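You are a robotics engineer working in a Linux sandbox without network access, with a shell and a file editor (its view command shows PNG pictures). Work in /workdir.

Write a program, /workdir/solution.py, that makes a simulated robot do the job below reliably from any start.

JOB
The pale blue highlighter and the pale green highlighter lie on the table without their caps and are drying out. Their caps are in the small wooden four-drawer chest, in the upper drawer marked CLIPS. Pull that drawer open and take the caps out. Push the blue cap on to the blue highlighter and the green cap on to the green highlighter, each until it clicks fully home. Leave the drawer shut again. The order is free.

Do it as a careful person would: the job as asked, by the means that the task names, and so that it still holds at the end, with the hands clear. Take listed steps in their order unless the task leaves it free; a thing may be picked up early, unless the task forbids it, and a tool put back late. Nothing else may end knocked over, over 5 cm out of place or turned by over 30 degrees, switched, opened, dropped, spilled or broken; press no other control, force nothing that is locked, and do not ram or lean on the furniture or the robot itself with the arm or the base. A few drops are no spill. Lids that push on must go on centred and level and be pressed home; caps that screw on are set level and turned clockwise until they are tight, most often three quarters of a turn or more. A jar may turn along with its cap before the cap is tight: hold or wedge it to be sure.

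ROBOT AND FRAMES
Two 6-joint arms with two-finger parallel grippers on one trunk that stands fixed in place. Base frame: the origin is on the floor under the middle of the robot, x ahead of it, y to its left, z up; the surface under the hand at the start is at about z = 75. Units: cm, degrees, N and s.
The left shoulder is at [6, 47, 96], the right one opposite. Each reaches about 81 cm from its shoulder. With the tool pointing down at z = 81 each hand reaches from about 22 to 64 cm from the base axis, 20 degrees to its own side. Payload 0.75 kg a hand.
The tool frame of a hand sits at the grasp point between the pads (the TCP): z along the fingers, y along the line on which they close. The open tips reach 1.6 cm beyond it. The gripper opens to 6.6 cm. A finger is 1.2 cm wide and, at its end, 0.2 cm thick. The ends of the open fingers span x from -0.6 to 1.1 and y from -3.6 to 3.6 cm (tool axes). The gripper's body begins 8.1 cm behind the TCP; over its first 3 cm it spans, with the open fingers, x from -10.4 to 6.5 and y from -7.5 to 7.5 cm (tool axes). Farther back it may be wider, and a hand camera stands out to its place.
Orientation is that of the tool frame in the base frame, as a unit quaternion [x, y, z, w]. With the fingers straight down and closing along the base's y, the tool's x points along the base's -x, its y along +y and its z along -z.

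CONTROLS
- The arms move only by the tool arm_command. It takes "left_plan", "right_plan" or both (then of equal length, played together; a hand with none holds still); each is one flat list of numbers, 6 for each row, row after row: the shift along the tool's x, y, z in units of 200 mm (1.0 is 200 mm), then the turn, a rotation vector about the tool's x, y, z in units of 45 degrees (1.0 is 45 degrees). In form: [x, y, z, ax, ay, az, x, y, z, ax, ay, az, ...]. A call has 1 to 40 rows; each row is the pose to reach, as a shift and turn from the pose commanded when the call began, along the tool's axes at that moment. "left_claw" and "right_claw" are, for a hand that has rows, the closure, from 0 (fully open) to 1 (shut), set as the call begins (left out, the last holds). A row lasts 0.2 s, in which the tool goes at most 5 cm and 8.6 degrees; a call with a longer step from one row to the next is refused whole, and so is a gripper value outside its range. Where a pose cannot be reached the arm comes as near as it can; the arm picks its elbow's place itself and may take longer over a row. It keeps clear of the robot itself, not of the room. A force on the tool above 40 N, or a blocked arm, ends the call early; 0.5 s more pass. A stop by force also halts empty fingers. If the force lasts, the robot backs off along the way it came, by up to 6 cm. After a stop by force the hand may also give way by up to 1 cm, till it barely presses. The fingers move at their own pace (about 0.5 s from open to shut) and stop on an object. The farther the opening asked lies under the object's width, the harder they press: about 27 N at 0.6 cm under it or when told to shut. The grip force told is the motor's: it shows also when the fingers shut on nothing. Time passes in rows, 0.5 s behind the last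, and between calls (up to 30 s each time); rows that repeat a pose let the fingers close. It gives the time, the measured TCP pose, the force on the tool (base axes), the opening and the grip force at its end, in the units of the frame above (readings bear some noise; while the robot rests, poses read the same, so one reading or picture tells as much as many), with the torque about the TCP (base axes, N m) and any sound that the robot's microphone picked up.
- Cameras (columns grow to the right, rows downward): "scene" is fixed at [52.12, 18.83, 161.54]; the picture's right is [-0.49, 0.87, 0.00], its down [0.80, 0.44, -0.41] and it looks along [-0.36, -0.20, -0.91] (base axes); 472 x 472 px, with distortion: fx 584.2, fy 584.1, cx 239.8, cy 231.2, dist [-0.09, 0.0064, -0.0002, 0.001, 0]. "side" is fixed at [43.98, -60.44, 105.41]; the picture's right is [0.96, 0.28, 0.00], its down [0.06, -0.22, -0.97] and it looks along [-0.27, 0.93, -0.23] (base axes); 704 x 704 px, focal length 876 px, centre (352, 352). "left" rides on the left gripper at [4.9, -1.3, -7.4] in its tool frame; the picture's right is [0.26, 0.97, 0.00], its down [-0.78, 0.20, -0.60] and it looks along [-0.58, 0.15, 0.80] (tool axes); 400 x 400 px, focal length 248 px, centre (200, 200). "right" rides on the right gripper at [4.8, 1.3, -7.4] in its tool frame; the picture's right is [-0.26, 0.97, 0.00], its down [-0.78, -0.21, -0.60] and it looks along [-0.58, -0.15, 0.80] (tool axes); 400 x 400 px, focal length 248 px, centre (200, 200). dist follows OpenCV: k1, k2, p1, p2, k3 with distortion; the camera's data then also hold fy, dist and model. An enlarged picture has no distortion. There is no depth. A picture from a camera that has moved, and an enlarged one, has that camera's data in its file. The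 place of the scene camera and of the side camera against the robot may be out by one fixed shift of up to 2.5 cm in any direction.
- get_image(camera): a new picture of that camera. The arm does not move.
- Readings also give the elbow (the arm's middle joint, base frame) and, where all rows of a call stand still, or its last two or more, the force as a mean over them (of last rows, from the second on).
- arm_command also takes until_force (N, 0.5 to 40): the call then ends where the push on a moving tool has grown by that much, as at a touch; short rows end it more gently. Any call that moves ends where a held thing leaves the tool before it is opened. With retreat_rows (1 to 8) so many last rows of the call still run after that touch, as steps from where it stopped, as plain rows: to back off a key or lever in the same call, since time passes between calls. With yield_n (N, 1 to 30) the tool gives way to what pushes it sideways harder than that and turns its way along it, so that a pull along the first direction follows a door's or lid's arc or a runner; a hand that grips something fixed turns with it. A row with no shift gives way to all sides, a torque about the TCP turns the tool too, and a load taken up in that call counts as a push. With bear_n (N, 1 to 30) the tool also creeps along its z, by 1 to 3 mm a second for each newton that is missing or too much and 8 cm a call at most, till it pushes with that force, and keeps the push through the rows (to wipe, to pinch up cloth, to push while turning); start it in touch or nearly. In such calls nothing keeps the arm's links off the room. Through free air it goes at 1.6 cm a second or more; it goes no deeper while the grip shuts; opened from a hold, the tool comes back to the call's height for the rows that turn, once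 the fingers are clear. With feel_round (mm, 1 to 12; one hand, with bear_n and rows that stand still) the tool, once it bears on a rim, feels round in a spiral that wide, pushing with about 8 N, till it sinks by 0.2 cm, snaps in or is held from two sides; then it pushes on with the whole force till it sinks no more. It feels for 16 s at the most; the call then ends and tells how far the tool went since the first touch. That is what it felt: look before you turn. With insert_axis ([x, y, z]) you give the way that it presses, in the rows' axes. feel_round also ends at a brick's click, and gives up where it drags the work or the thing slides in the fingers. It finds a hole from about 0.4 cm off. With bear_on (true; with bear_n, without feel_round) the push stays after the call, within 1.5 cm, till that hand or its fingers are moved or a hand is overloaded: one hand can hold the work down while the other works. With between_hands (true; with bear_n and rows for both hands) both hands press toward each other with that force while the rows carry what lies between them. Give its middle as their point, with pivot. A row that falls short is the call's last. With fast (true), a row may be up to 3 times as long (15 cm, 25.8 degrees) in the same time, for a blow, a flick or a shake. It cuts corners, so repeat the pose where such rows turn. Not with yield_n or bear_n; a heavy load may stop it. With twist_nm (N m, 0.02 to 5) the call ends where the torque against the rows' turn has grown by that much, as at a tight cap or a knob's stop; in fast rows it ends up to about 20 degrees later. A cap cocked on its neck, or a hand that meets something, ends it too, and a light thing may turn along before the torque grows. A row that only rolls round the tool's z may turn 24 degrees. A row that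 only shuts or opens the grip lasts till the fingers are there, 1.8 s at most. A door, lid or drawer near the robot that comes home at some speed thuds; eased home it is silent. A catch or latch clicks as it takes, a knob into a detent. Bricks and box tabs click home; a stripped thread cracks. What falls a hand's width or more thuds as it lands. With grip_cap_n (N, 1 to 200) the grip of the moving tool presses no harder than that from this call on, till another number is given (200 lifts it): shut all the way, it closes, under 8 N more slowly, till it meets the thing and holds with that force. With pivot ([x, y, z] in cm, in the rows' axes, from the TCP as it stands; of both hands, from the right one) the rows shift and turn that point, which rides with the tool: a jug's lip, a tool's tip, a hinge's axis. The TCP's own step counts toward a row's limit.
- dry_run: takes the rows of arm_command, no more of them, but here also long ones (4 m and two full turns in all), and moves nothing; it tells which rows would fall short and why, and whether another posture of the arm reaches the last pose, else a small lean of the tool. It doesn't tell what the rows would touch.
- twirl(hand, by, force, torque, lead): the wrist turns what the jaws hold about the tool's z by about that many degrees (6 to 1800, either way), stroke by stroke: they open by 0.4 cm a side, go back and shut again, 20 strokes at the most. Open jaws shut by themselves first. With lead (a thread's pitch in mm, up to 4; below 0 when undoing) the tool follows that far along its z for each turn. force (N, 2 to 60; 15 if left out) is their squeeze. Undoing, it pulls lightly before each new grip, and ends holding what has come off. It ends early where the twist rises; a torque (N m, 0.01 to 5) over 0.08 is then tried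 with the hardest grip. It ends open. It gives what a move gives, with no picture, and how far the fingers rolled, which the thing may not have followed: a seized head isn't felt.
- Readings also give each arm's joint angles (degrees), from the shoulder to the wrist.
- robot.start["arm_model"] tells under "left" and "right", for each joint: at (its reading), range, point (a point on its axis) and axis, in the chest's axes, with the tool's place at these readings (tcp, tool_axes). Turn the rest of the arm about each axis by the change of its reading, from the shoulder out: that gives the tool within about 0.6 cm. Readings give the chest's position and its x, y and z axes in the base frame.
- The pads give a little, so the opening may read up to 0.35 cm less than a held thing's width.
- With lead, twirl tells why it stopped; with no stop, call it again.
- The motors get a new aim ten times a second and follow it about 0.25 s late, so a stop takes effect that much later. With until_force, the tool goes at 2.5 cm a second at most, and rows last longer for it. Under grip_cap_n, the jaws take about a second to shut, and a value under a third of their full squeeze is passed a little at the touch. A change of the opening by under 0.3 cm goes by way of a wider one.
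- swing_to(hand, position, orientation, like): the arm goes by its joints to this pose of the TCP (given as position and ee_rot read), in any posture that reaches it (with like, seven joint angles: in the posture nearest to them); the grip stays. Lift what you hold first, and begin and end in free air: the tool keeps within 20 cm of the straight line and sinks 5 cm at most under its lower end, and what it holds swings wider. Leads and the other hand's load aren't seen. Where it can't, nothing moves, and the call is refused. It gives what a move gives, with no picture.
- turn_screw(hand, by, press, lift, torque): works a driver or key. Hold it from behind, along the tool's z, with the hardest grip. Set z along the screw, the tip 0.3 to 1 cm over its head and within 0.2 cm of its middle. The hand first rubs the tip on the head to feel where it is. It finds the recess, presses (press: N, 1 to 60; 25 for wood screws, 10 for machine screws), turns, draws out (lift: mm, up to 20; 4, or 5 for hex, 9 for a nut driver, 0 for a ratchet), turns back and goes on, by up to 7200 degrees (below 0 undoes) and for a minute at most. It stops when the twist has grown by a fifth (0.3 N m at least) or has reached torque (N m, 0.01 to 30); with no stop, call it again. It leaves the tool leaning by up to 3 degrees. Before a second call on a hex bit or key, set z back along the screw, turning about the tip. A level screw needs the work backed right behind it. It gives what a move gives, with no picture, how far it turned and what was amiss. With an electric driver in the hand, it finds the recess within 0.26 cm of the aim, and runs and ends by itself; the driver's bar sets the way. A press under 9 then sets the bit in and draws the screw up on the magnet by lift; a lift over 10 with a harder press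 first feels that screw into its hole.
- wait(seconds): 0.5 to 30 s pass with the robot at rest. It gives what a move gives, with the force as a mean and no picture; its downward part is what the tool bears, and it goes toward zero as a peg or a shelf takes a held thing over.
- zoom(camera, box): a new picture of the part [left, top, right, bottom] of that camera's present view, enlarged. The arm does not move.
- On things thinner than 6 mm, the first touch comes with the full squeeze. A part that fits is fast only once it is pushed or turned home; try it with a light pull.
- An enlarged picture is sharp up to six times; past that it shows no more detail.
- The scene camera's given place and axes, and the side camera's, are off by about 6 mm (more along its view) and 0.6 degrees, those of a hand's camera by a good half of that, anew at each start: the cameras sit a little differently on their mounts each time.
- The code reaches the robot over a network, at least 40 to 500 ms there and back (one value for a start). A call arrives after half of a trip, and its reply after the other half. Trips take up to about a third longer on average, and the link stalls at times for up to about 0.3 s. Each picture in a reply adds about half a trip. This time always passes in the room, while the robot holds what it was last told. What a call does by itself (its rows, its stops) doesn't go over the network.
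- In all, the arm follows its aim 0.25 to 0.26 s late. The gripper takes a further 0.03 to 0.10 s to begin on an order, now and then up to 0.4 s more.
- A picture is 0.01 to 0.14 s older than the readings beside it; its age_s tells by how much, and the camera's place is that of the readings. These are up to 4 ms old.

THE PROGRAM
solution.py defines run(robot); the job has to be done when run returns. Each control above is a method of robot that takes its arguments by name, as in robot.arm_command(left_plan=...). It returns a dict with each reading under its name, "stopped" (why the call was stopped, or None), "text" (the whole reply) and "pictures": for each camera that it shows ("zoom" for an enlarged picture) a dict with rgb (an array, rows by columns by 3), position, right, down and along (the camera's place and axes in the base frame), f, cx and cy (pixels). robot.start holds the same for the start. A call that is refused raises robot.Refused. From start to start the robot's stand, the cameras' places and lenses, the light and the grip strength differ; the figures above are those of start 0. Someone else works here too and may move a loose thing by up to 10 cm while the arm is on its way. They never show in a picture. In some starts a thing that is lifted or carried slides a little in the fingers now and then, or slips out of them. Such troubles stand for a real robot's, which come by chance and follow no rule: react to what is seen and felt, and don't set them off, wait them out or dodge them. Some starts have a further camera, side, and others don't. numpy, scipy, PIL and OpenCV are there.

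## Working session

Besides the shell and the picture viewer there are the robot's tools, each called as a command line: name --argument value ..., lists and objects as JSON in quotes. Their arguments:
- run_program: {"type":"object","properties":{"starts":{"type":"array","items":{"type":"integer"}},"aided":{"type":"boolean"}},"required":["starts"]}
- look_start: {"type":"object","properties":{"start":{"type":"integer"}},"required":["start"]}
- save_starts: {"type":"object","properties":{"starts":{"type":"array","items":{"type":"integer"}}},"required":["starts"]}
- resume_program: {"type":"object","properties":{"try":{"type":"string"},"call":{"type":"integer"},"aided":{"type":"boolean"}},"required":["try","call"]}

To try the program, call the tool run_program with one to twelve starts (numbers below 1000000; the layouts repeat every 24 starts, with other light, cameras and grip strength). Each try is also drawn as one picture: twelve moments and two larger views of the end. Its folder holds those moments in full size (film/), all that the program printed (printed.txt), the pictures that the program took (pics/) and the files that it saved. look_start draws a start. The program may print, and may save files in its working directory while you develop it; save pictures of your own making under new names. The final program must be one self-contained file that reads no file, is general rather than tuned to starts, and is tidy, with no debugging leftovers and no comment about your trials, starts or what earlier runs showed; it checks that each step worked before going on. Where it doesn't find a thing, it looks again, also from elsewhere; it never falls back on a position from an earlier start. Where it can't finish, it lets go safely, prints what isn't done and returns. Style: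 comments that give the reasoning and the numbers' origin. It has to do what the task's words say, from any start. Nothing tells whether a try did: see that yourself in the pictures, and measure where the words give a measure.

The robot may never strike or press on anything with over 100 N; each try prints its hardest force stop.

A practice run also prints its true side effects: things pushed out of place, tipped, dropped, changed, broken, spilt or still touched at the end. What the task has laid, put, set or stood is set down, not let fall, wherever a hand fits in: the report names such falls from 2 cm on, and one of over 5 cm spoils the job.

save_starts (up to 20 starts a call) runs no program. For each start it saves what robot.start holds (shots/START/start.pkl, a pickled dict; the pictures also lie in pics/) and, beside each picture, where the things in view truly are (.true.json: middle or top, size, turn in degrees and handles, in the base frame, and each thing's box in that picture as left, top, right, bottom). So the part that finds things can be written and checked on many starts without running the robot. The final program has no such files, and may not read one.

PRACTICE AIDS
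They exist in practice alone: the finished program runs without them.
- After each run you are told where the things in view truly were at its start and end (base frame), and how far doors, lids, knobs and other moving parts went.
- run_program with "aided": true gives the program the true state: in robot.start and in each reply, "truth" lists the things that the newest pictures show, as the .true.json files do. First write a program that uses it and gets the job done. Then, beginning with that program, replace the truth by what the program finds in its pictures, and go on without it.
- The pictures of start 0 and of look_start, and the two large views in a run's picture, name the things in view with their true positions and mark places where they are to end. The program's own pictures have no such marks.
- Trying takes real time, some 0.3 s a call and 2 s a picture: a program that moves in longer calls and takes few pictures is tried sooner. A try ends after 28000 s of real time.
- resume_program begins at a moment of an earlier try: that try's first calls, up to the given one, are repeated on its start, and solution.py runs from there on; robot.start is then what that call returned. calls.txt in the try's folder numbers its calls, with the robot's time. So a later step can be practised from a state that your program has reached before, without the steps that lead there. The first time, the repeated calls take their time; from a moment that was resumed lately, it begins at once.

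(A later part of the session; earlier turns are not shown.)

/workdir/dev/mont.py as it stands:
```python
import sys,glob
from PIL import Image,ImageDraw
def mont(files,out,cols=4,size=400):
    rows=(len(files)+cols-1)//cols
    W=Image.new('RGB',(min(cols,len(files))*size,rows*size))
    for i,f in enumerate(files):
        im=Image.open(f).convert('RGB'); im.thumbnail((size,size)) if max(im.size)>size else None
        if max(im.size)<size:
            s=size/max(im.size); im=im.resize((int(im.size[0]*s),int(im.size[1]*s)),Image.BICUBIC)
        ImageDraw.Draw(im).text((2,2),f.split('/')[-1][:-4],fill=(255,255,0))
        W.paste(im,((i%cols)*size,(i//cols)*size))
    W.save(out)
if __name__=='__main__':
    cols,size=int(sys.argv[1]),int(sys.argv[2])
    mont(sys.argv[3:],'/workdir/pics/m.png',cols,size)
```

run_program --starts '[1,2,3,4,6,8]' --aided true

```text
start 1: the program ran to its end; ended at 20 s after 18 calls; force stops 0; side effects: none; picture: runs/010_start1/film.png
truly, at the start (base frame, cm): clips drawer middle [39.8, 10.6, 85.0], slid to 0.03 (shut 0.0, open 11.0); highlighter middle [28.0, -9.4, 75.6], turned -90.0 degrees; highlighter middle [38.0, -9.4, 75.6], turned -90.0 degrees; dial middle [41.0, 22.2, 94.8], turned to 0.0 degrees (shut 0.0, open 355.0); timer middle [41.0, 22.2, 91.7], turned -90.0 degrees; tapes drawer middle [39.8, 22.8, 85.0], slid to 0.04 (shut 0.0, open 11.0); trinket dish middle [41.0, 11.7, 91.2], turned -90.0 degrees; desk chest middle [41.0, 16.7, 82.5], turned -90.0 degrees; erasers drawer middle [39.8, 22.8, 77.8], slid to 0.0 (shut 0.0, open 11.0); badges drawer middle [39.8, 10.6, 77.8], slid to 0.0 (shut 0.0, open 11.0); tape dispenser middle [61.0, 16.5, 78.6], turned -4.0 degrees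; zebra bookmark middle [53.3, -12.2, 76.5], turned -90.0 degrees; rubber stamp middle [50.0, 49.0, 78.9], turned -90.0 degrees; bird bookmark middle [55.2, -6.6, 76.5], turned -90.0 degrees; wrapped craft mat middle [53.1, -23.9, 75.1], turned -91.0 degrees; wrapped notebook middle [57.4, -10.1, 75.8], turned -90.0 degrees
truly, at the end (base frame, cm): clips drawer middle [39.8, 10.6, 85.0], slid to 0.03 (shut 0.0, open 11.0); highlighter middle [28.0, -9.4, 75.6], turned -90.0 degrees; highlighter middle [38.0, -9.4, 75.6], turned -90.0 degrees; trinket dish middle [41.0, 11.7, 91.2], turned -90.0 degrees; badges drawer middle [39.8, 10.6, 77.8], slid to 0.0 (shut 0.0, open 11.0); desk chest middle [41.0, 16.7, 82.5], turned -90.0 degrees; tapes drawer middle [39.8, 22.8, 85.0], slid to 0.04 (shut 0.0, open 11.0); zebra bookmark middle [53.3, -12.2, 76.5], turned -90.0 degrees; timer middle [41.0, 22.2, 91.7], turned -90.0 degrees; dial middle [41.0, 22.2, 94.8], turned to 0.0 degrees (shut 0.0, open 355.0); bird bookmark middle [55.2, -6.6, 76.5], turned -90.0 degrees; erasers drawer middle [39.8, 22.8, 77.8], slid to 0.0 (shut 0.0, open 11.0); wrapped notebook middle [57.4, -10.1, 75.8], turned -90.0 degrees; wrapped craft mat middle [53.1, -23.9, 75.1], turned -91.0 degrees; glitter pen middle [56.8, -19.2, 75.6], turned 180.0 degrees; pencil middle [59.2, -18.2, 75.4], turned -180.0 degrees
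truly, parts that move: clips drawer slides from 0 (shut) to 110 (open) mm: 0.3 at the start, 0.3 to 0.3 on the way, 0.3 at the end; dial turns from 0 (shut) to 355 (open) degrees: 0 at the start, 0 to 0 on the way, 0 at the end; tapes drawer slides from 0 (shut) to 110 (open) mm: 0.4 at the start, 0.4 to 0.4 on the way, 0.4 at the end; erasers drawer slides from 0 (shut) to 110 (open) mm: 0 at the start, 0 to 0 on the way, 0 at the end; badges drawer slides from 0 (shut) to 110 (open) mm: 0 at the start, 0 to 0 on the way, 0 at the end
[1 t=2] right [ 0.12 -0.08  0.26  0.34 -0.46  0.  ] [-0.15 -0.38  0.07 -0.07 -0.26 -0.14]
[3 t=4] left [ 0.2  -0.06  0.14 -0.65  0.6  -0.24] [-0.74 -0.16 -0.26  0.86 -0.43 -1.02]
[5 t=6] left [-0.12  0.18  0.19  0.22 -0.1   0.05] [-0.51 -0.51 -0.21  0.79  0.16 -0.96]
[7 t=8] left [-0.32 -0.17 -0.13 -0.3  -0.09 -0.2 ] [ 0.01 -0.46  0.04  0.53 -0.18 -0.24]
[9 t=10] left [-0.06  0.06 -0.03  0.03  0.02 -0.11] [ 0.05 -0.56  0.27  0.49 -0.28 -0.23]
[11 t=12] right [ 0.09 -0.03 -0.01 -0.26 -0.18  0.2 ] [-0.13 -0.28 -0.02 -0.4  -0.26 -0.2 ]
[13 t=16] right [-0.23  0.22  0.01  0.27  0.43 -0.07] [ 0.13 -0.18 -0.12  0.3  -0.17 -0.33]
[15 t=18] right [-0.21 -0.09 -0.11  0.01  0.33 -0.01] [ 0.17 -0.19  0.22  1.05 -0.18 -0.9 ]
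[17 t=20] right [ 0.23 -0.25  0.07 -0.5  -0.26 -0.31] [-0.01 -0.33  0.14  0.02 -0.06 -0.04]

start 2: the program ran to its end; ended at 23 s after 18 calls; force stops 0; side effects: none; picture: runs/010_start2/film.png
truly, at the start (base frame, cm): clips drawer middle [49.7, 10.7, 85.0], slid to 0.03 (shut 0.0, open 11.0); highlighter middle [38.0, -9.3, 75.6], turned -90.0 degrees; highlighter middle [48.0, -9.3, 75.6], turned -90.0 degrees; dial middle [51.0, 22.2, 94.8], turned to 0.0 degrees (shut 0.0, open 355.0); timer middle [51.0, 22.2, 91.7], turned -90.0 degrees; trinket dish middle [51.0, 11.8, 91.2], turned -90.0 degrees; tapes drawer middle [49.7, 22.9, 85.0], slid to 0.04 (shut 0.0, open 11.0); desk chest middle [51.0, 16.7, 82.5], turned -90.0 degrees; erasers drawer middle [49.8, 22.8, 77.8], slid to 0.0 (shut 0.0, open 11.0); badges drawer middle [49.8, 10.6, 77.8], slid to 0.0 (shut 0.0, open 11.0); zebra bookmark middle [63.3, -12.1, 76.5], turned -90.0 degrees; wrapped craft mat middle [63.1, -23.9, 75.1], turned -91.0 degrees; bird bookmark middle [65.2, -6.5, 76.5], turned -90.0 degrees; glitter pen middle [66.8, -19.2, 75.6], turned 180.0 degrees; wrapped notebook middle [67.4, -10.1, 75.8], turned -90.0 degrees; bear sticky note pack middle [62.6, -33.0, 75.2], turned -90.0 degrees
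truly, at the end (base frame, cm): clips drawer middle [49.7, 10.7, 85.0], slid to 0.03 (shut 0.0, open 11.0); highlighter middle [38.0, -9.3, 75.6], turned -90.0 degrees; highlighter middle [48.0, -9.3, 75.6], turned -90.0 degrees; trinket dish middle [51.0, 11.8, 91.2], turned -90.0 degrees; badges drawer middle [49.8, 10.6, 77.8], slid to 0.0 (shut 0.0, open 11.0); desk chest middle [51.0, 16.7, 82.5], turned -90.0 degrees; tapes drawer middle [49.7, 22.9, 85.0], slid to 0.04 (shut 0.0, open 11.0); timer middle [51.0, 22.2, 91.7], turned -90.0 degrees; zebra bookmark middle [63.3, -12.1, 76.5], turned -90.0 degrees; dial middle [51.0, 22.2, 94.8], turned to 0.0 degrees (shut 0.0, open 355.0); bird bookmark middle [65.2, -6.5, 76.5], turned -90.0 degrees; erasers drawer middle [49.8, 22.8, 77.8], slid to 0.0 (shut 0.0, open 11.0); wrapped notebook middle [67.4, -10.1, 75.8], turned -90.0 degrees; wrapped craft mat middle [63.1, -23.9, 75.1], turned -91.0 degrees; glitter pen middle [66.8, -19.2, 75.6], turned 180.0 degrees; pencil middle [69.2, -18.2, 75.4], turned -180.0 degrees
truly, parts that move: clips drawer slides from 0 (shut) to 110 (open) mm: 0.3 at the start, 0.3 to 0.3 on the way, 0.3 at the end; dial turns from 0 (shut) to 355 (open) degrees: 0 at the start, 0 to 0 on the way, 0 at the end; tapes drawer slides from 0 (shut) to 110 (open) mm: 0.4 at the start, 0.4 to 0.4 on the way, 0.4 at the end; erasers drawer slides from 0 (shut) to 110 (open) mm: 0 at the start, 0 to 0 on the way, 0 at the end; badges drawer slides from 0 (shut) to 110 (open) mm: 0 at the start, 0 to 0 on the way, 0 at the end
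[1 t=2] right [-0.02  0.03  0.23  0.23 -0.34  0.  ] [ 0.08 -0.32  0.03 -0.08 -0.12  0.09]
[3 t=4] left [ 0.07 -0.14  0.03 -0.25  0.26  0.07] [-0.21  0.2  -0.34  0.35 -0.07 -0.18]
[5 t=6] left [-0.14  0.06  0.23 -0.11 -0.1  -0.02] [-0.05 -0.22 -0.27  0.33  0.17 -0.12]
[7 t=9] left [-0.03  0.    0.04 -0.16 -0.2  -0.28] [-0.01 -0.44  0.07  0.07 -0.23 -0.03]
[9 t=11] left [0.   0.02 0.01 0.   0.27 0.  ] [-0.11 -0.46 -0.03  0.51 -0.13 -0.47]
[11 t=14] right [ 0.07 -0.01  0.25 -0.14 -0.52  0.21] [ 0.19 -0.59  0.01 -0.57 -0.15  0.19]
[13 t=18] right [ 0.03  0.02  0.    0.43  0.31 -0.26] [ 0.   -0.54  0.07  0.24 -0.18 -0.26]
[15 t=20] right [-0.06 -0.1  -0.21 -0.16  0.35 -0.09] [-0.08 -0.31  0.1   0.35 -0.04 -0.27]
[17 t=23] right [ 0.03 -0.02  0.11 -0.08 -0.27  0.11] [-0.05 -0.48  0.15  0.11 -0.11 -0.27]

start 3: the program ran to its end; ended at 19 s after 18 calls; force stops 0; side effects: none; picture: runs/010_start3/film.png
truly, at the start (base frame, cm): clips drawer middle [44.8, 5.6, 85.0], slid to 0.03 (shut 0.0, open 11.0); highlighter middle [33.0, -14.4, 75.6], turned -90.0 degrees; highlighter middle [43.0, -14.4, 75.6], turned -90.0 degrees; dial middle [46.0, 17.2, 94.8], turned to 0.0 degrees (shut 0.0, open 355.0); timer middle [46.0, 17.2, 91.7], turned -90.0 degrees; trinket dish middle [46.0, 6.7, 91.2], turned -90.0 degrees; tapes drawer middle [44.7, 17.8, 85.0], slid to 0.04 (shut 0.0, open 11.0); desk chest middle [46.0, 11.7, 82.5], turned -90.0 degrees; erasers drawer middle [44.8, 17.8, 77.8], slid to 0.0 (shut 0.0, open 11.0); badges drawer middle [44.8, 5.6, 77.8], slid to 0.0 (shut 0.0, open 11.0); zebra bookmark middle [58.3, -17.2, 76.5], turned -90.0 degrees; bird bookmark middle [60.2, -11.6, 76.5], turned -90.0 degrees; wrapped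 craft mat middle [58.1, -28.9, 75.1], turned -91.0 degrees; glitter pen middle [61.8, -24.2, 75.6], turned 180.0 degrees; wrapped notebook middle [62.4, -15.1, 75.8], turned -90.0 degrees; pencil middle [64.2, -23.2, 75.4], turned -180.0 degrees
truly, at the end (base frame, cm): clips drawer middle [44.8, 5.6, 85.0], slid to 0.03 (shut 0.0, open 11.0); highlighter middle [39.6, -14.0, 75.6], turned -142.0 degrees; highlighter middle [43.0, -14.4, 75.6], turned -90.0 degrees; trinket dish middle [46.0, 6.7, 91.2], turned -90.0 degrees; badges drawer middle [44.8, 5.6, 77.8], slid to 0.0 (shut 0.0, open 11.0); desk chest middle [46.0, 11.7, 82.5], turned -90.0 degrees; tapes drawer middle [44.7, 17.8, 85.0], slid to 0.04 (shut 0.0, open 11.0); timer middle [46.0, 17.2, 91.7], turned -90.0 degrees; dial middle [46.0, 17.2, 94.8], turned to 0.0 degrees (shut 0.0, open 355.0); zebra bookmark middle [58.3, -17.2, 76.5], turned -90.0 degrees; erasers drawer middle [44.8, 17.8, 77.8], slid to 0.0 (shut 0.0, open 11.0); bird bookmark middle [60.2, -11.6, 76.5], turned -90.0 degrees; wrapped notebook middle [62.4, -15.1, 75.8], turned -90.0 degrees; wrapped craft mat middle [58.1, -28.9, 75.1], turned -91.0 degrees; glitter pen middle [61.8, -24.2, 75.6], turned 180.0 degrees; pencil middle [64.2, -23.2, 75.4], turned -180.0 degrees
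truly, parts that move: clips drawer slides from 0 (shut) to 110 (open) mm: 0.3 at the start, 0.3 to 0.3 on the way, 0.3 at the end; dial turns from 0 (shut) to 355 (open) degrees: 0 at the start, 0 to 0 on the way, 0 at the end; tapes drawer slides from 0 (shut) to 110 (open) mm: 0.4 at the start, 0.4 to 0.4 on the way, 0.4 at the end; erasers drawer slides from 0 (shut) to 110 (open) mm: 0 at the start, 0 to 0 on the way, 0 at the end; badges drawer slides from 0 (shut) to 110 (open) mm: 0 at the start, 0 to 0 on the way, 0 at the end
[1 t=1] right [-0.05  0.02  0.15  0.46 -0.11  0.11] [-0.05 -0.36  0.24  0.05 -0.28 -0.19]
[3 t=3] left [ 0.04  0.13 -0.06 -0.02  0.15  0.11] [-0.21 -0.15  0.25  0.15 -0.11 -0.08]
[5 t=5] left [-0.04 -0.22  0.16 -0.22 -0.21 -0.05] [ 0.02 -0.04 -0.15  0.   -0.02  0.12]
[7 t=7] left [-0.11  0.07  0.12 -0.08  0.13 -0.14] [ 0.05 -0.39  0.13  0.2  -0.07 -0.08]
[9 t=9] left [ 0.06 -0.04  0.05 -0.36 -0.2   0.02] [ 0.02 -0.51  0.29 -0.04 -0.45  0.25]
[11 t=11] right [ 0.02 -0.05  0.14 -0.14 -0.07  0.21] [-0.07 -0.48  0.14 -0.04 -0.07 -0.43]
[13 t=15] right [-0.02  0.11 -0.04  0.27  0.15 -0.3 ] [-0.03 -0.48  0.16  0.52 -0.25 -0.56]
[15 t=17] right [-0.22 -0.04 -0.22 -0.16  0.63  0.14] [-0.01 -0.17  0.16  0.74  0.17 -0.69]
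[17 t=19] right [ 0.2  -0.02  0.12 -0.16 -0.4  -0.42] [ 0.01 -0.29  0.03  0.2  -0.13  0.01]

start 4: the program ran to its end; ended at 19 s after 18 calls; force stops 0; side effects: none; picture: runs/010_start4/film.png
truly, at the start (base frame, cm): clips drawer middle [44.8, 10.6, 85.0], slid to 0.03 (shut 0.0, open 11.0); highlighter middle [33.0, -9.4, 75.6], turned -90.0 degrees; highlighter middle [43.0, -9.4, 75.6], turned -90.0 degrees; dial middle [46.0, 22.2, 94.8], turned to 0.0 degrees (shut 0.0, open 355.0); timer middle [46.0, 22.2, 91.7], turned -90.0 degrees; trinket dish middle [46.0, 11.7, 91.2], turned -90.0 degrees; tapes drawer middle [44.8, 22.8, 85.0], slid to 0.04 (shut 0.0, open 11.0); desk chest middle [46.0, 16.7, 82.5], turned -90.0 degrees; zebra bookmark middle [58.3, -12.2, 76.5], turned -90.0 degrees; wrapped craft mat middle [58.1, -23.9, 75.1], turned -91.0 degrees; erasers drawer middle [44.8, 22.8, 77.8], slid to 0.0 (shut 0.0, open 11.0); bird bookmark middle [60.2, -6.6, 76.5], turned -90.0 degrees; glitter pen middle [61.8, -19.2, 75.6], turned 180.0 degrees; wrapped notebook middle [62.4, -10.1, 75.8], turned -90.0 degrees; badges drawer middle [44.8, 10.6, 77.8], slid to 0.0 (shut 0.0, open 11.0); pencil middle [64.2, -18.2, 75.4], turned -180.0 degrees
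truly, at the end (base frame, cm): clips drawer middle [44.8, 10.6, 85.0], slid to 0.03 (shut 0.0, open 11.0); highlighter middle [33.0, -9.4, 75.6], turned -90.0 degrees; highlighter middle [43.0, -9.4, 75.6], turned -90.0 degrees; trinket dish middle [46.0, 11.7, 91.2], turned -90.0 degrees; badges drawer middle [44.8, 10.6, 77.8], slid to 0.0 (shut 0.0, open 11.0); desk chest middle [46.0, 16.7, 82.5], turned -90.0 degrees; tapes drawer middle [44.8, 22.8, 85.0], slid to 0.04 (shut 0.0, open 11.0); timer middle [46.0, 22.2, 91.7], turned -90.0 degrees; zebra bookmark middle [58.3, -12.2, 76.5], turned -90.0 degrees; dial middle [46.0, 22.2, 94.8], turned to 0.0 degrees (shut 0.0, open 355.0); erasers drawer middle [44.8, 22.8, 77.8], slid to 0.0 (shut 0.0, open 11.0); bird bookmark middle [60.2, -6.6, 76.5], turned -90.0 degrees; wrapped notebook middle [62.4, -10.1, 75.8], turned -90.0 degrees; glitter pen middle [61.8, -19.2, 75.6], turned 180.0 degrees; pencil middle [64.2, -18.2, 75.4], turned -180.0 degrees; heart corner bookmark middle [68.1, -13.6, 76.6], turned -90.0 degrees
truly, parts that move: clips drawer slides from 0 (shut) to 110 (open) mm: 0.3 at the start, 0.3 to 0.3 on the way, 0.3 at the end; dial turns from 0 (shut) to 355 (open) degrees: 0 at the start, 0 to 0 on the way, 0 at the end; tapes drawer slides from 0 (shut) to 110 (open) mm: 0.4 at the start, 0.4 to 0.4 on the way, 0.4 at the end; erasers drawer slides from 0 (shut) to 110 (open) mm: 0 at the start, 0 to 0 on the way, 0 at the end; badges drawer slides from 0 (shut) to 110 (open) mm: 0 at the start, 0 to 0 on the way, 0 at the end
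[1 t=1] right [-0.1  -0.17  0.24  0.23 -0.34  0.  ] [ 0.   -0.73  0.64  0.   -0.32 -0.03]
[3 t=4] left [ 0.17  0.16 -0.14 -0.34  0.49 -0.07] [-0.68 -0.28  0.46  0.6  -0.62 -0.64]
[5 t=5] left [ 0.03 -0.24  0.27 -0.34 -0.46 -0.07] [-0.41 -0.26  0.03  0.24 -0.58 -0.33]
[7 t=8] left [-0.27 -0.09  0.15  0.03 -0.09 -0.11] [ 0.03 -0.47  0.06  0.2  -0.24 -0.12]
[9 t=9] left [ 0.21 -0.03  0.09 -0.31 -0.09  0.27] [-0.21 -0.44 -0.16  0.2  -0.35 -0.02]
[11 t=11] right [ 0.11  0.36  0.03  0.   -0.18  0.  ] [ 0.36 -0.3  -0.03 -0.21 -0.16  0.4 ]
[13 t=15] right [ 0.09 -0.09 -0.07  0.09  0.17 -0.38] [ 0.15 -0.24  0.07  0.11 -0.26  0.32]
[15 t=17] right [-0.03 -0.11 -0.03  0.09  0.34  0.32] [-0.11 -0.21  0.13  0.77  0.16 -0.67]
[17 t=19] right [ 0.02  0.14  0.03 -0.4  -0.4  -0.09] [ 0.23 -0.18 -0.12 -0.13 -0.01  0.25]

start 6: the program ran to its end; ended at 20 s after 18 calls; force stops 0; side effects: none; picture: runs/010_start6/film.png
truly, at the start (base frame, cm): clips drawer middle [39.8, 10.6, 85.0], slid to 0.03 (shut 0.0, open 11.0); highlighter middle [28.0, -9.4, 75.6], turned -90.0 degrees; highlighter middle [38.0, -9.4, 75.6], turned -90.0 degrees; dial middle [41.0, 22.2, 94.8], turned to 0.0 degrees (shut 0.0, open 355.0); timer middle [41.0, 22.2, 91.7], turned -90.0 degrees; trinket dish middle [41.0, 11.7, 91.2], turned -90.0 degrees; tapes drawer middle [39.8, 22.8, 85.0], slid to 0.04 (shut 0.0, open 11.0); desk chest middle [41.0, 16.7, 82.5], turned -90.0 degrees; erasers drawer middle [39.8, 22.8, 77.8], slid to 0.0 (shut 0.0, open 11.0); badges drawer middle [39.8, 10.6, 77.8], slid to 0.0 (shut 0.0, open 11.0); tape dispenser middle [61.0, 16.5, 78.6], turned -4.0 degrees; rubber stamp middle [50.0, 49.0, 78.9], turned -90.0 degrees; zebra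 bookmark middle [53.3, -12.2, 76.5], turned -90.0 degrees; bird bookmark middle [55.2, -6.6, 76.5], turned -90.0 degrees; ink pad middle [70.0, 26.6, 75.8], turned -90.0 degrees; wrapped craft mat middle [53.1, -23.9, 75.1], turned -91.0 degrees
truly, at the end (base frame, cm): clips drawer middle [39.8, 10.6, 85.0], slid to 0.03 (shut 0.0, open 11.0); highlighter middle [28.0, -9.4, 75.6], turned -90.0 degrees; highlighter middle [38.0, -9.4, 75.6], turned -90.0 degrees; trinket dish middle [41.0, 11.7, 91.2], turned -90.0 degrees; badges drawer middle [39.8, 10.6, 77.8], slid to 0.0 (shut 0.0, open 11.0); desk chest middle [41.0, 16.7, 82.5], turned -90.0 degrees; tapes drawer middle [39.8, 22.8, 85.0], slid to 0.04 (shut 0.0, open 11.0); timer middle [41.0, 22.2, 91.7], turned -90.0 degrees; zebra bookmark middle [53.3, -12.2, 76.5], turned -90.0 degrees; dial middle [41.0, 22.2, 94.8], turned to 0.0 degrees (shut 0.0, open 355.0); bird bookmark middle [55.2, -6.6, 76.5], turned -90.0 degrees; erasers drawer middle [39.8, 22.8, 77.8], slid to 0.0 (shut 0.0, open 11.0); wrapped notebook middle [57.4, -10.1, 75.8], turned -90.0 degrees; wrapped craft mat middle [53.1, -23.9, 75.1], turned -91.0 degrees; glitter pen middle [56.8, -19.2, 75.6], turned 180.0 degrees; pencil middle [59.2, -18.2, 75.4], turned -180.0 degrees
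truly, parts that move: clips drawer slides from 0 (shut) to 110 (open) mm: 0.3 at the start, 0.3 to 0.3 on the way, 0.3 at the end; dial turns from 0 (shut) to 355 (open) degrees: 0 at the start, 0 to 0 on the way, 0 at the end; tapes drawer slides from 0 (shut) to 110 (open) mm: 0.4 at the start, 0.4 to 0.4 on the way, 0.4 at the end; erasers drawer slides from 0 (shut) to 110 (open) mm: 0 at the start, 0 to 0 on the way, 0 at the end; badges drawer slides from 0 (shut) to 110 (open) mm: 0 at the start, 0 to 0 on the way, 0 at the end
[1 t=2] right [-0.03  0.03  0.37  0.46 -0.34 -0.23] [ 0.02 -0.46 -0.02  0.   -0.08  0.24]
[3 t=5] left [ 0.04 -0.17 -0.18  0.04  0.26 -0.23] [-0.12  0.38 -0.14  0.26 -0.24 -0.31]
[5 t=6] left [-0.15  0.2   0.1  -0.72  0.13  0.08] [-0.1  -0.47  0.55  0.48 -0.7  -0.07]
[7 t=8] left [ 0.19 -0.17  0.3   0.19 -0.2   0.17] [-0.17 -0.3  -0.32  0.55  0.09 -0.46]
[9 t=10] left [-0.16 -0.04 -0.22  0.17  0.02 -0.19] [ 0.07 -0.06 -0.19  0.4  -0.03 -0.22]
[11 t=12] right [-0.05 -0.24  0.05 -0.73 -0.41  0.25] [ 0.15 -0.75  0.38 -0.95 -0.04  0.49]
[13 t=16] right [ 0.1   0.16 -0.14  0.5   0.26 -0.44] [ 0.01 -0.37  0.3   0.29 -0.45 -0.28]
[15 t=18] right [-0.18  0.03 -0.04 -0.16  0.19 -0.12] [ 0.25 -0.37  0.34 -0.01 -0.41  0.4 ]
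[17 t=20] right [ 0.23 -0.08 -0.13  0.01 -0.33  0.01] [ 0.05 -0.17  0.29 -0.02 -0.75  0.03]

start 8: the program ran to its end; ended at 20 s after 18 calls; force stops 0; side effects: none; picture: runs/010_start8/film.png
truly, at the start (base frame, cm): clips drawer middle [44.8, 5.6, 85.0], slid to 0.03 (shut 0.0, open 11.0); highlighter middle [33.0, -14.4, 75.6], turned -90.0 degrees; highlighter middle [43.0, -14.4, 75.6], turned -90.0 degrees; dial middle [46.0, 17.2, 94.8], turned to 0.0 degrees (shut 0.0, open 355.0); timer middle [46.0, 17.2, 91.7], turned -90.0 degrees; trinket dish middle [46.0, 6.7, 91.2], turned -90.0 degrees; tapes drawer middle [44.7, 17.8, 85.0], slid to 0.04 (shut 0.0, open 11.0); desk chest middle [46.0, 11.7, 82.5], turned -90.0 degrees; wrapped craft mat middle [58.1, -28.9, 75.1], turned -91.0 degrees; zebra bookmark middle [58.3, -17.2, 76.5], turned -90.0 degrees; erasers drawer middle [44.8, 17.8, 77.8], slid to 0.0 (shut 0.0, open 11.0); badges drawer middle [44.8, 5.6, 77.8], slid to 0.0 (shut 0.0, open 11.0); glitter pen middle [61.8, -24.2, 75.6], turned 180.0 degrees; bear sticky note pack middle [57.6, -38.0, 75.2], turned -90.0 degrees; pencil middle [64.2, -23.2, 75.4], turned -180.0 degrees; glue tape roller middle [64.8, -28.3, 75.7], turned -90.0 degrees
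truly, at the end (base frame, cm): clips drawer middle [44.8, 5.6, 85.0], slid to 0.03 (shut 0.0, open 11.0); highlighter middle [33.0, -14.4, 75.6], turned -90.0 degrees; highlighter middle [43.0, -14.4, 75.6], turned -90.0 degrees; trinket dish middle [46.0, 6.7, 91.2], turned -90.0 degrees; badges drawer middle [44.8, 5.6, 77.8], slid to 0.0 (shut 0.0, open 11.0); desk chest middle [46.0, 11.7, 82.5], turned -90.0 degrees; tapes drawer middle [44.7, 17.8, 85.0], slid to 0.04 (shut 0.0, open 11.0); timer middle [46.0, 17.2, 91.7], turned -90.0 degrees; dial middle [46.0, 17.2, 94.8], turned to 0.0 degrees (shut 0.0, open 355.0); zebra bookmark middle [58.3, -17.2, 76.5], turned -90.0 degrees; erasers drawer middle [44.8, 17.8, 77.8], slid to 0.0 (shut 0.0, open 11.0); bird bookmark middle [60.2, -11.6, 76.5], turned -90.0 degrees; wrapped notebook middle [62.4, -15.1, 75.8], turned -90.0 degrees; wrapped craft mat middle [58.1, -28.9, 75.1], turned -91.0 degrees; glitter pen middle [61.8, -24.2, 75.6], turned 180.0 degrees; pencil middle [64.2, -23.2, 75.4], turned -180.0 degrees
truly, parts that move: clips drawer slides from 0 (shut) to 110 (open) mm: 0.3 at the start, 0.3 to 0.3 on the way, 0.3 at the end; dial turns from 0 (shut) to 355 (open) degrees: 0 at the start, 0 to 0 on the way, 0 at the end; tapes drawer slides from 0 (shut) to 110 (open) mm: 0.4 at the start, 0.4 to 0.4 on the way, 0.4 at the end; erasers drawer slides from 0 (shut) to 110 (open) mm: 0 at the start, 0 to 0 on the way, 0 at the end; badges drawer slides from 0 (shut) to 110 (open) mm: 0 at the start, 0 to 0 on the way, 0 at the end
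[1 t=2] right [-0.01  0.16  0.36  0.57 -0.11  0.23] [ 0.01 -0.2  -0.39  0.33  0.11 -0.25]
[3 t=4] left [-0.02  0.11 -0.09  0.23  0.26  0.04] [-0.12 -0.    0.11  0.2   0.14 -0.17]
[5 t=6] left [-0.15 -0.06  0.2  -0.22 -0.21 -0.05] [ 0.18 -0.25  0.09  0.04  0.24  0.12]
[7 t=8] left [ 0.15 -0.15 -0.08 -0.11  0.13 -0.03] [ 0.01  0.09 -0.35  0.25  0.13 -0.16]
[9 t=10] left [-0.05  0.07  0.11 -0.17  0.16  0.19] [-0.03 -0.17 -0.2   0.5   0.17 -0.15]
[11 t=12] right [-0.06 -0.16 -0.13  0.    0.06  0.  ] [-0.13 -0.33  0.06  0.38 -0.18 -0.36]
[13 t=16] right [-0.22  0.13 -0.06  0.01  0.3   0.15] [ 0.12 -0.33  0.07  0.59 -0.05 -0.35]
[15 t=18] right [-0.26  0.01  0.18  0.09  0.18  0.29] [ 0.27 -0.75  0.37  0.71  0.25 -0.47]
[17 t=20] right [ 0.23  0.03 -0.08  0.01 -0.23 -0.47] [ 0.23 -0.52  0.15  0.6  -0.14 -0.11]
```

```bash
cd /workdir; python3 dev/mont.py 5 380 $(ls runs/010_start3/pics/*.png | grep -v 000_) runs/010_start3/film/$(ls runs/010_start3/film | tail -1); ls runs/010_start3/film
```

```text
00_0s.png
01_0s.png
02_5s.png
03_5s.png
04_5s.png
05_11s.png
06_11s.png
07_17s.png
08_17s.png
09_17s.png
10_19s.png
11_19s.png
```

View /workdir/pics/m.png

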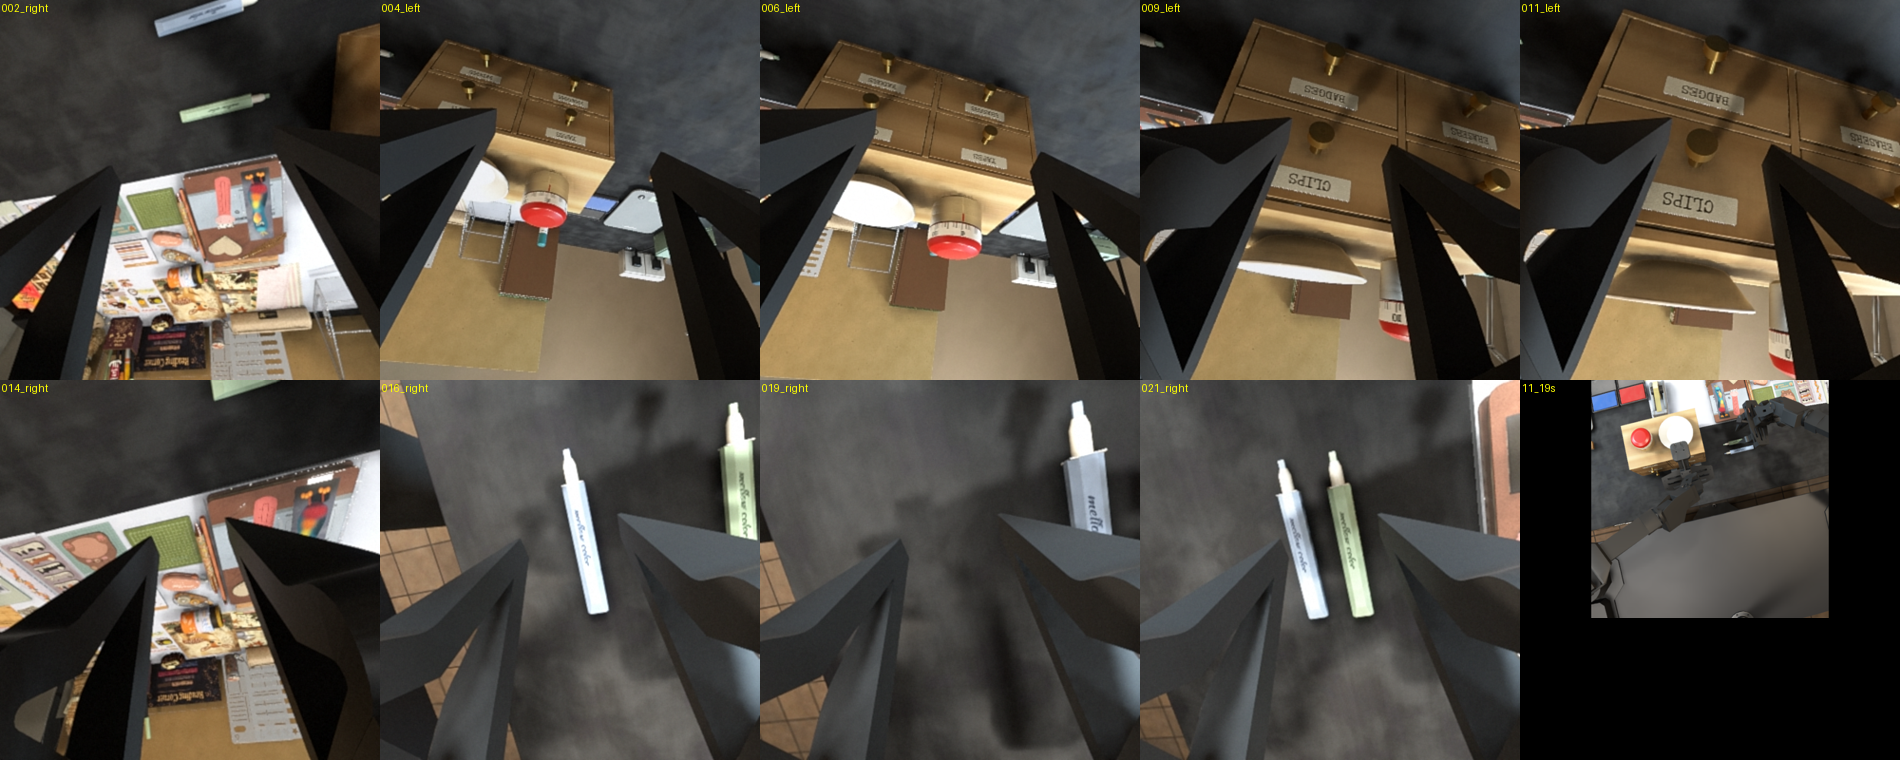

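```bash
cd /workdir; ls; ls dev; cat dev/p0_geom.py dev/p1_fit.py
```

```text
dev
pics
runs
shots
solution.py
start0
tools_sum.py
crop.py
e1.py
e2.py
e3.py
e4.py
e5.py
e6.py
g1.py
g2.py
g3.py
g4.py
g5.py
geo.py
hooks.py
kin.py
lib0.py
mont.py
p0_geom.py
p1_fit.py
p2_shapes.py
p3_arm.py
viz.py
import copy

import cv2
import numpy as np
from scipy.ndimage import gaussian_filter1d, map_coordinates
from scipy.spatial.transform import Rotation

X, Y, Z = np.eye(3)


# ---------------------------------------------------------------- poses (4 x 4 matrices; cm, degrees)

def turn(vector):
    return Rotation.from_rotvec(vector, degrees=True).as_matrix()


def turn_vector(matrix):
    return Rotation.from_matrix(matrix).as_rotvec(degrees=True)


def unit(vector):
    return np.asarray(vector, float) / np.linalg.norm(vector)


def angle(a, b):
    return np.degrees(np.arccos(np.clip(unit(a) @ unit(b), -1, 1)))


def pose(position=(0, 0, 0), axes=np.eye(3)):
    result = np.eye(4)
    result[:3, :3], result[:3, 3] = axes, position
    return result


def inverse(frame):
    return pose(-frame[:3, :3].T @ frame[:3, 3], frame[:3, :3].T)


def carry(frame, points):
    """Points given in the frame, in the axes that the frame itself is given in."""
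    return np.asarray(points, float) @ frame[:3, :3].T + frame[:3, 3]


def moved(frame, shift, rotation=(0, 0, 0)):
    """The frame shifted, and turned about its own origin, both along the outer axes."""
    return pose(frame[:3, 3] + shift, turn(rotation) @ frame[:3, :3])


def nudged(frame, step):
    """The frame shifted by step[:3] and turned by step[3:6] along its own axes."""
    return frame @ pose(step[:3], turn(step[3:6]))


def difference(goal, frame):
    """The shift and the turn, as one vector of six, with which moved() takes the frame to the goal."""
    return np.r_[goal[:3, 3] - frame[:3, 3], turn_vector(goal[:3, :3] @ frame[:3, :3].T)]


def heading(vector):
    return np.degrees(np.arctan2(vector[1], vector[0]))


def hand_axes(yaw, lean):
    """Fingers down and closing along y, then leant with the tips forward, then turned about the vertical."""
    return turn(Z * yaw) @ turn(-Y * lean) @ np.diag([-1.0, 1.0, -1.0])


# ---------------------------------------------------------------- pictures and the fit of shapes to their edges

class Picture:
    """A picture with its camera; .frame has the columns right, down, along and place."""

    def __init__(self, data):
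        u, _, v = np.linalg.svd(np.column_stack([data["right"], data["down"], data["along"]]))
        self.frame = pose(data["position"], u @ v)
        self.f, self.centre = data["f"], np.array([data["cx"], data["cy"]])
        self.k1 = data["dist"][0] if "dist" in data else 0.0
        self.rgb = np.asarray(data["rgb"], np.float32)
        self.size = len(self.rgb)
        self.hidden = []  # convex solids that hide what lies behind them, in the frame's outer axes

    def project(self, points):
        local = (np.asarray(points, float) - self.frame[:3, 3]) @ self.frame[:3, :3]
        flat = local[..., :2] / np.maximum(local[..., 2:], 0.5)
        if self.k1:
            flat = flat * (1 + self.k1 * np.minimum((flat ** 2).sum(-1, keepdims=True), 1.0))
        return flat * self.f + self.centre

    def ray(self, pixel):
        return unit(self.frame[:3, :3] @ np.r_[(np.asarray(pixel) - self.centre) / self.f, 1.0])

    def inside(self, pixels, margin=0):
        return ((pixels > margin) & (pixels < self.size - margin)).all(-1)

    def mask(self, solids, grow=0):
        result = np.zeros((self.size, self.size), np.uint8)
        for solid in solids:
            hull = cv2.convexHull(np.round((self.project(solid) - 0.5) * 8).astype(np.int32))
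            cv2.fillConvexPoly(result, hull, 1, shift=3)
        kernel = cv2.getStructuringElement(cv2.MORPH_ELLIPSE, (2 * abs(grow) + 1,) * 2)
        return (cv2.dilate if grow > 0 else cv2.erode)(result, kernel) > 0

    def resample(self, image, points):
        """What the image (of this picture's size) shows at a grid of points in space; 0 outside it."""
        pixels = (self.project(points) - 0.5).astype(np.float32)
        return cv2.remap(image.astype(np.float32), pixels[..., 0], pixels[..., 1], cv2.INTER_LINEAR)


def sample(image, pixels, order=1):
    return map_coordinates(image, [pixels[..., 1] - 0.5, pixels[..., 0] - 0.5], order=order, mode="nearest")


def outline(picture, solids, frame, spacing=4.0):
    """Points on the outline of convex solids given in the frame, with their outward normals in the picture."""
    hulls = []
    for solid in solids:
        pixels = picture.project(carry(frame, solid))
        order = cv2.convexHull(pixels.astype(np.float32), returnPoints=False).ravel()
        side = np.roll(pixels[order], -1, 0) - pixels[order]
        length = np.linalg.norm(side, axis=1) + 1e-9
        hulls.append((solid[order], pixels[order], np.c_[side[:, 1], -side[:, 0]] / length[:, None], length))
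    points, normals = [], []
    for corners, _, normal, length in hulls:
        ends = np.cumsum(length)
        along = np.arange(spacing / 2, ends[-1], max(spacing, ends[-1] / 600))
        k = np.searchsorted(ends, along)
        share = 1 - (ends[k] - along) / length[k]
        local = corners[k] + share[:, None] * (np.roll(corners, -1, 0)[k] - corners[k])
        pixels = picture.project(carry(frame, local))
        free = np.ones(len(k), bool)
        for other, other_pixels, other_normal, _ in hulls:
            if other is not corners:
                free &= ((pixels[:, None] - other_pixels) * other_normal).sum(-1).max(1) > 1.5
        points.append(local[free])
        normals.append(normal[k][free])
    return np.vstack(points), np.vstack(normals)


class Sight:
    """A shape in one picture, where a measure drawn from the colours falls off across the shape's outline."""

    def __init__(self, picture, solids, measure, contrast, margin=3):
        self.picture, self.solids, self.contrast = picture, solids, contrast
        self.image = measure(cv2.GaussianBlur(picture.rgb, (0, 0), 0.8))
        self.blocked = picture.mask(picture.hidden, margin)

    def edges(self, frame, reach):
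        """Outline points in view, their normals, where the steepest fall near each lies, and if it is clear."""
        points, normals = outline(self.picture, self.solids, frame)
        pixels = self.picture.project(carry(frame, points))
        keep = self.picture.inside(pixels, 3) & ~sample(self.blocked, pixels, 0)
        points, normals, pixels = points[keep], normals[keep], pixels[keep]
        steps = np.arange(-reach - 2, reach + 2.01, 0.5)
        line = pixels[:, None] + steps[:, None] * normals[:, None]
        side = normals[:, None, ::-1] * (1.5, -1.5)
        profile = sum(sample(self.image, line + k * side) for k in (-1, 0, 1)) / 3
        fall = -2 * gaussian_filter1d(profile, 1.5, axis=1, order=1, mode="nearest")
        fall[sample(self.blocked, line, 0) | ~self.picture.inside(line, 1)] = 0
        peak = (fall >= np.roll(fall, 1, 1)) & (fall >= np.roll(fall, -1, 1)) & (np.abs(steps) <= reach)
        score = fall * peak * (1 - 0.5 * (steps / reach) ** 2)
        best, rows = np.clip(score.argmax(1), 1, len(steps) - 2), np.arange(len(points))
        before, top, after = (fall[rows, best + k] for k in (-1, 0, 1))
        offset = steps[best] + np.clip(0.25 * (before - after) / np.minimum(before - 2 * top + after, -1e-9), -0.5, 0.5)
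        return points, normals, pixels + offset[:, None] * normals, (score[rows, best] > 0) & (top > self.contrast)


class Fit:
    """Finds the numbers x that lay shapes on their edges.

    place(x) gives one frame for each sight; spread is how far each number is expected to lie from 0. For each
    sight .seen counts its outline points in view and .share tells which part of them has an edge within 1.5 px.
    """

    EDGE_NOISE = 2.0  # px; well over one point's scatter, since neighbours along an edge err together

    def __init__(self, sights, place, spread, reaches, start=None):
        spread = np.asarray(spread, float)
        x = np.zeros(len(spread)) if start is None else np.array(start, float)
        for reach in reaches:
            edges = [sight.edges(frame, reach) for sight, frame in zip(sights, place(x))]

            def misses(values):
                return np.concatenate([((sight.picture.project(carry(frame, points)) - found) * normals).sum(1)
                                       for sight, frame, (points, normals, found, _) in zip(sights, place(values), edges)])

            clear = np.concatenate([edge[3] for edge in edges])
            miss = misses(x)
            slope = np.column_stack([(misses(x + step) - miss) / 1e-3 for step in np.diag(spread * 1e-3)])
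            step = np.zeros(len(x))
            for width in np.geomspace(1.5 * reach, max(1.0, reach / 4), 6):
                weight = clear / (1 + ((miss + slope @ step) / width) ** 2) ** 2 / max(self.EDGE_NOISE, reach / 2) ** 2
                normal = slope.T @ (weight[:, None] * slope) + np.eye(len(x))
                step = -np.linalg.solve(normal, slope.T @ (weight * miss) + x / spread)
            x = x + step * spread
        good = np.split(clear & (np.abs(misses(x)) < 1.5), np.cumsum([len(edge[0]) for edge in edges])[:-1])
        self.x, self.frames = x, place(x)
        self.doubt = np.sqrt(np.diag(np.linalg.inv(normal))) * spread
        self.seen = np.array([len(part) for part in good])
        self.share = np.array([part.sum() / max(len(part), 1) for part in good])


def brightness(rgb):
    return np.log(rgb.mean(-1) + 12)


def darkness(rgb):
    return -brightness(rgb)


def blueness(rgb):
    """Wood and brass reflect little blue, so paper and pale plastic stand out against them in it."""
    return np.log(rgb[..., 2] + 12)


def woodness(rgb):
    return (rgb[..., 0] - rgb[..., 2]) / (rgb[..., 0] + rgb[..., 2] + 20)
```

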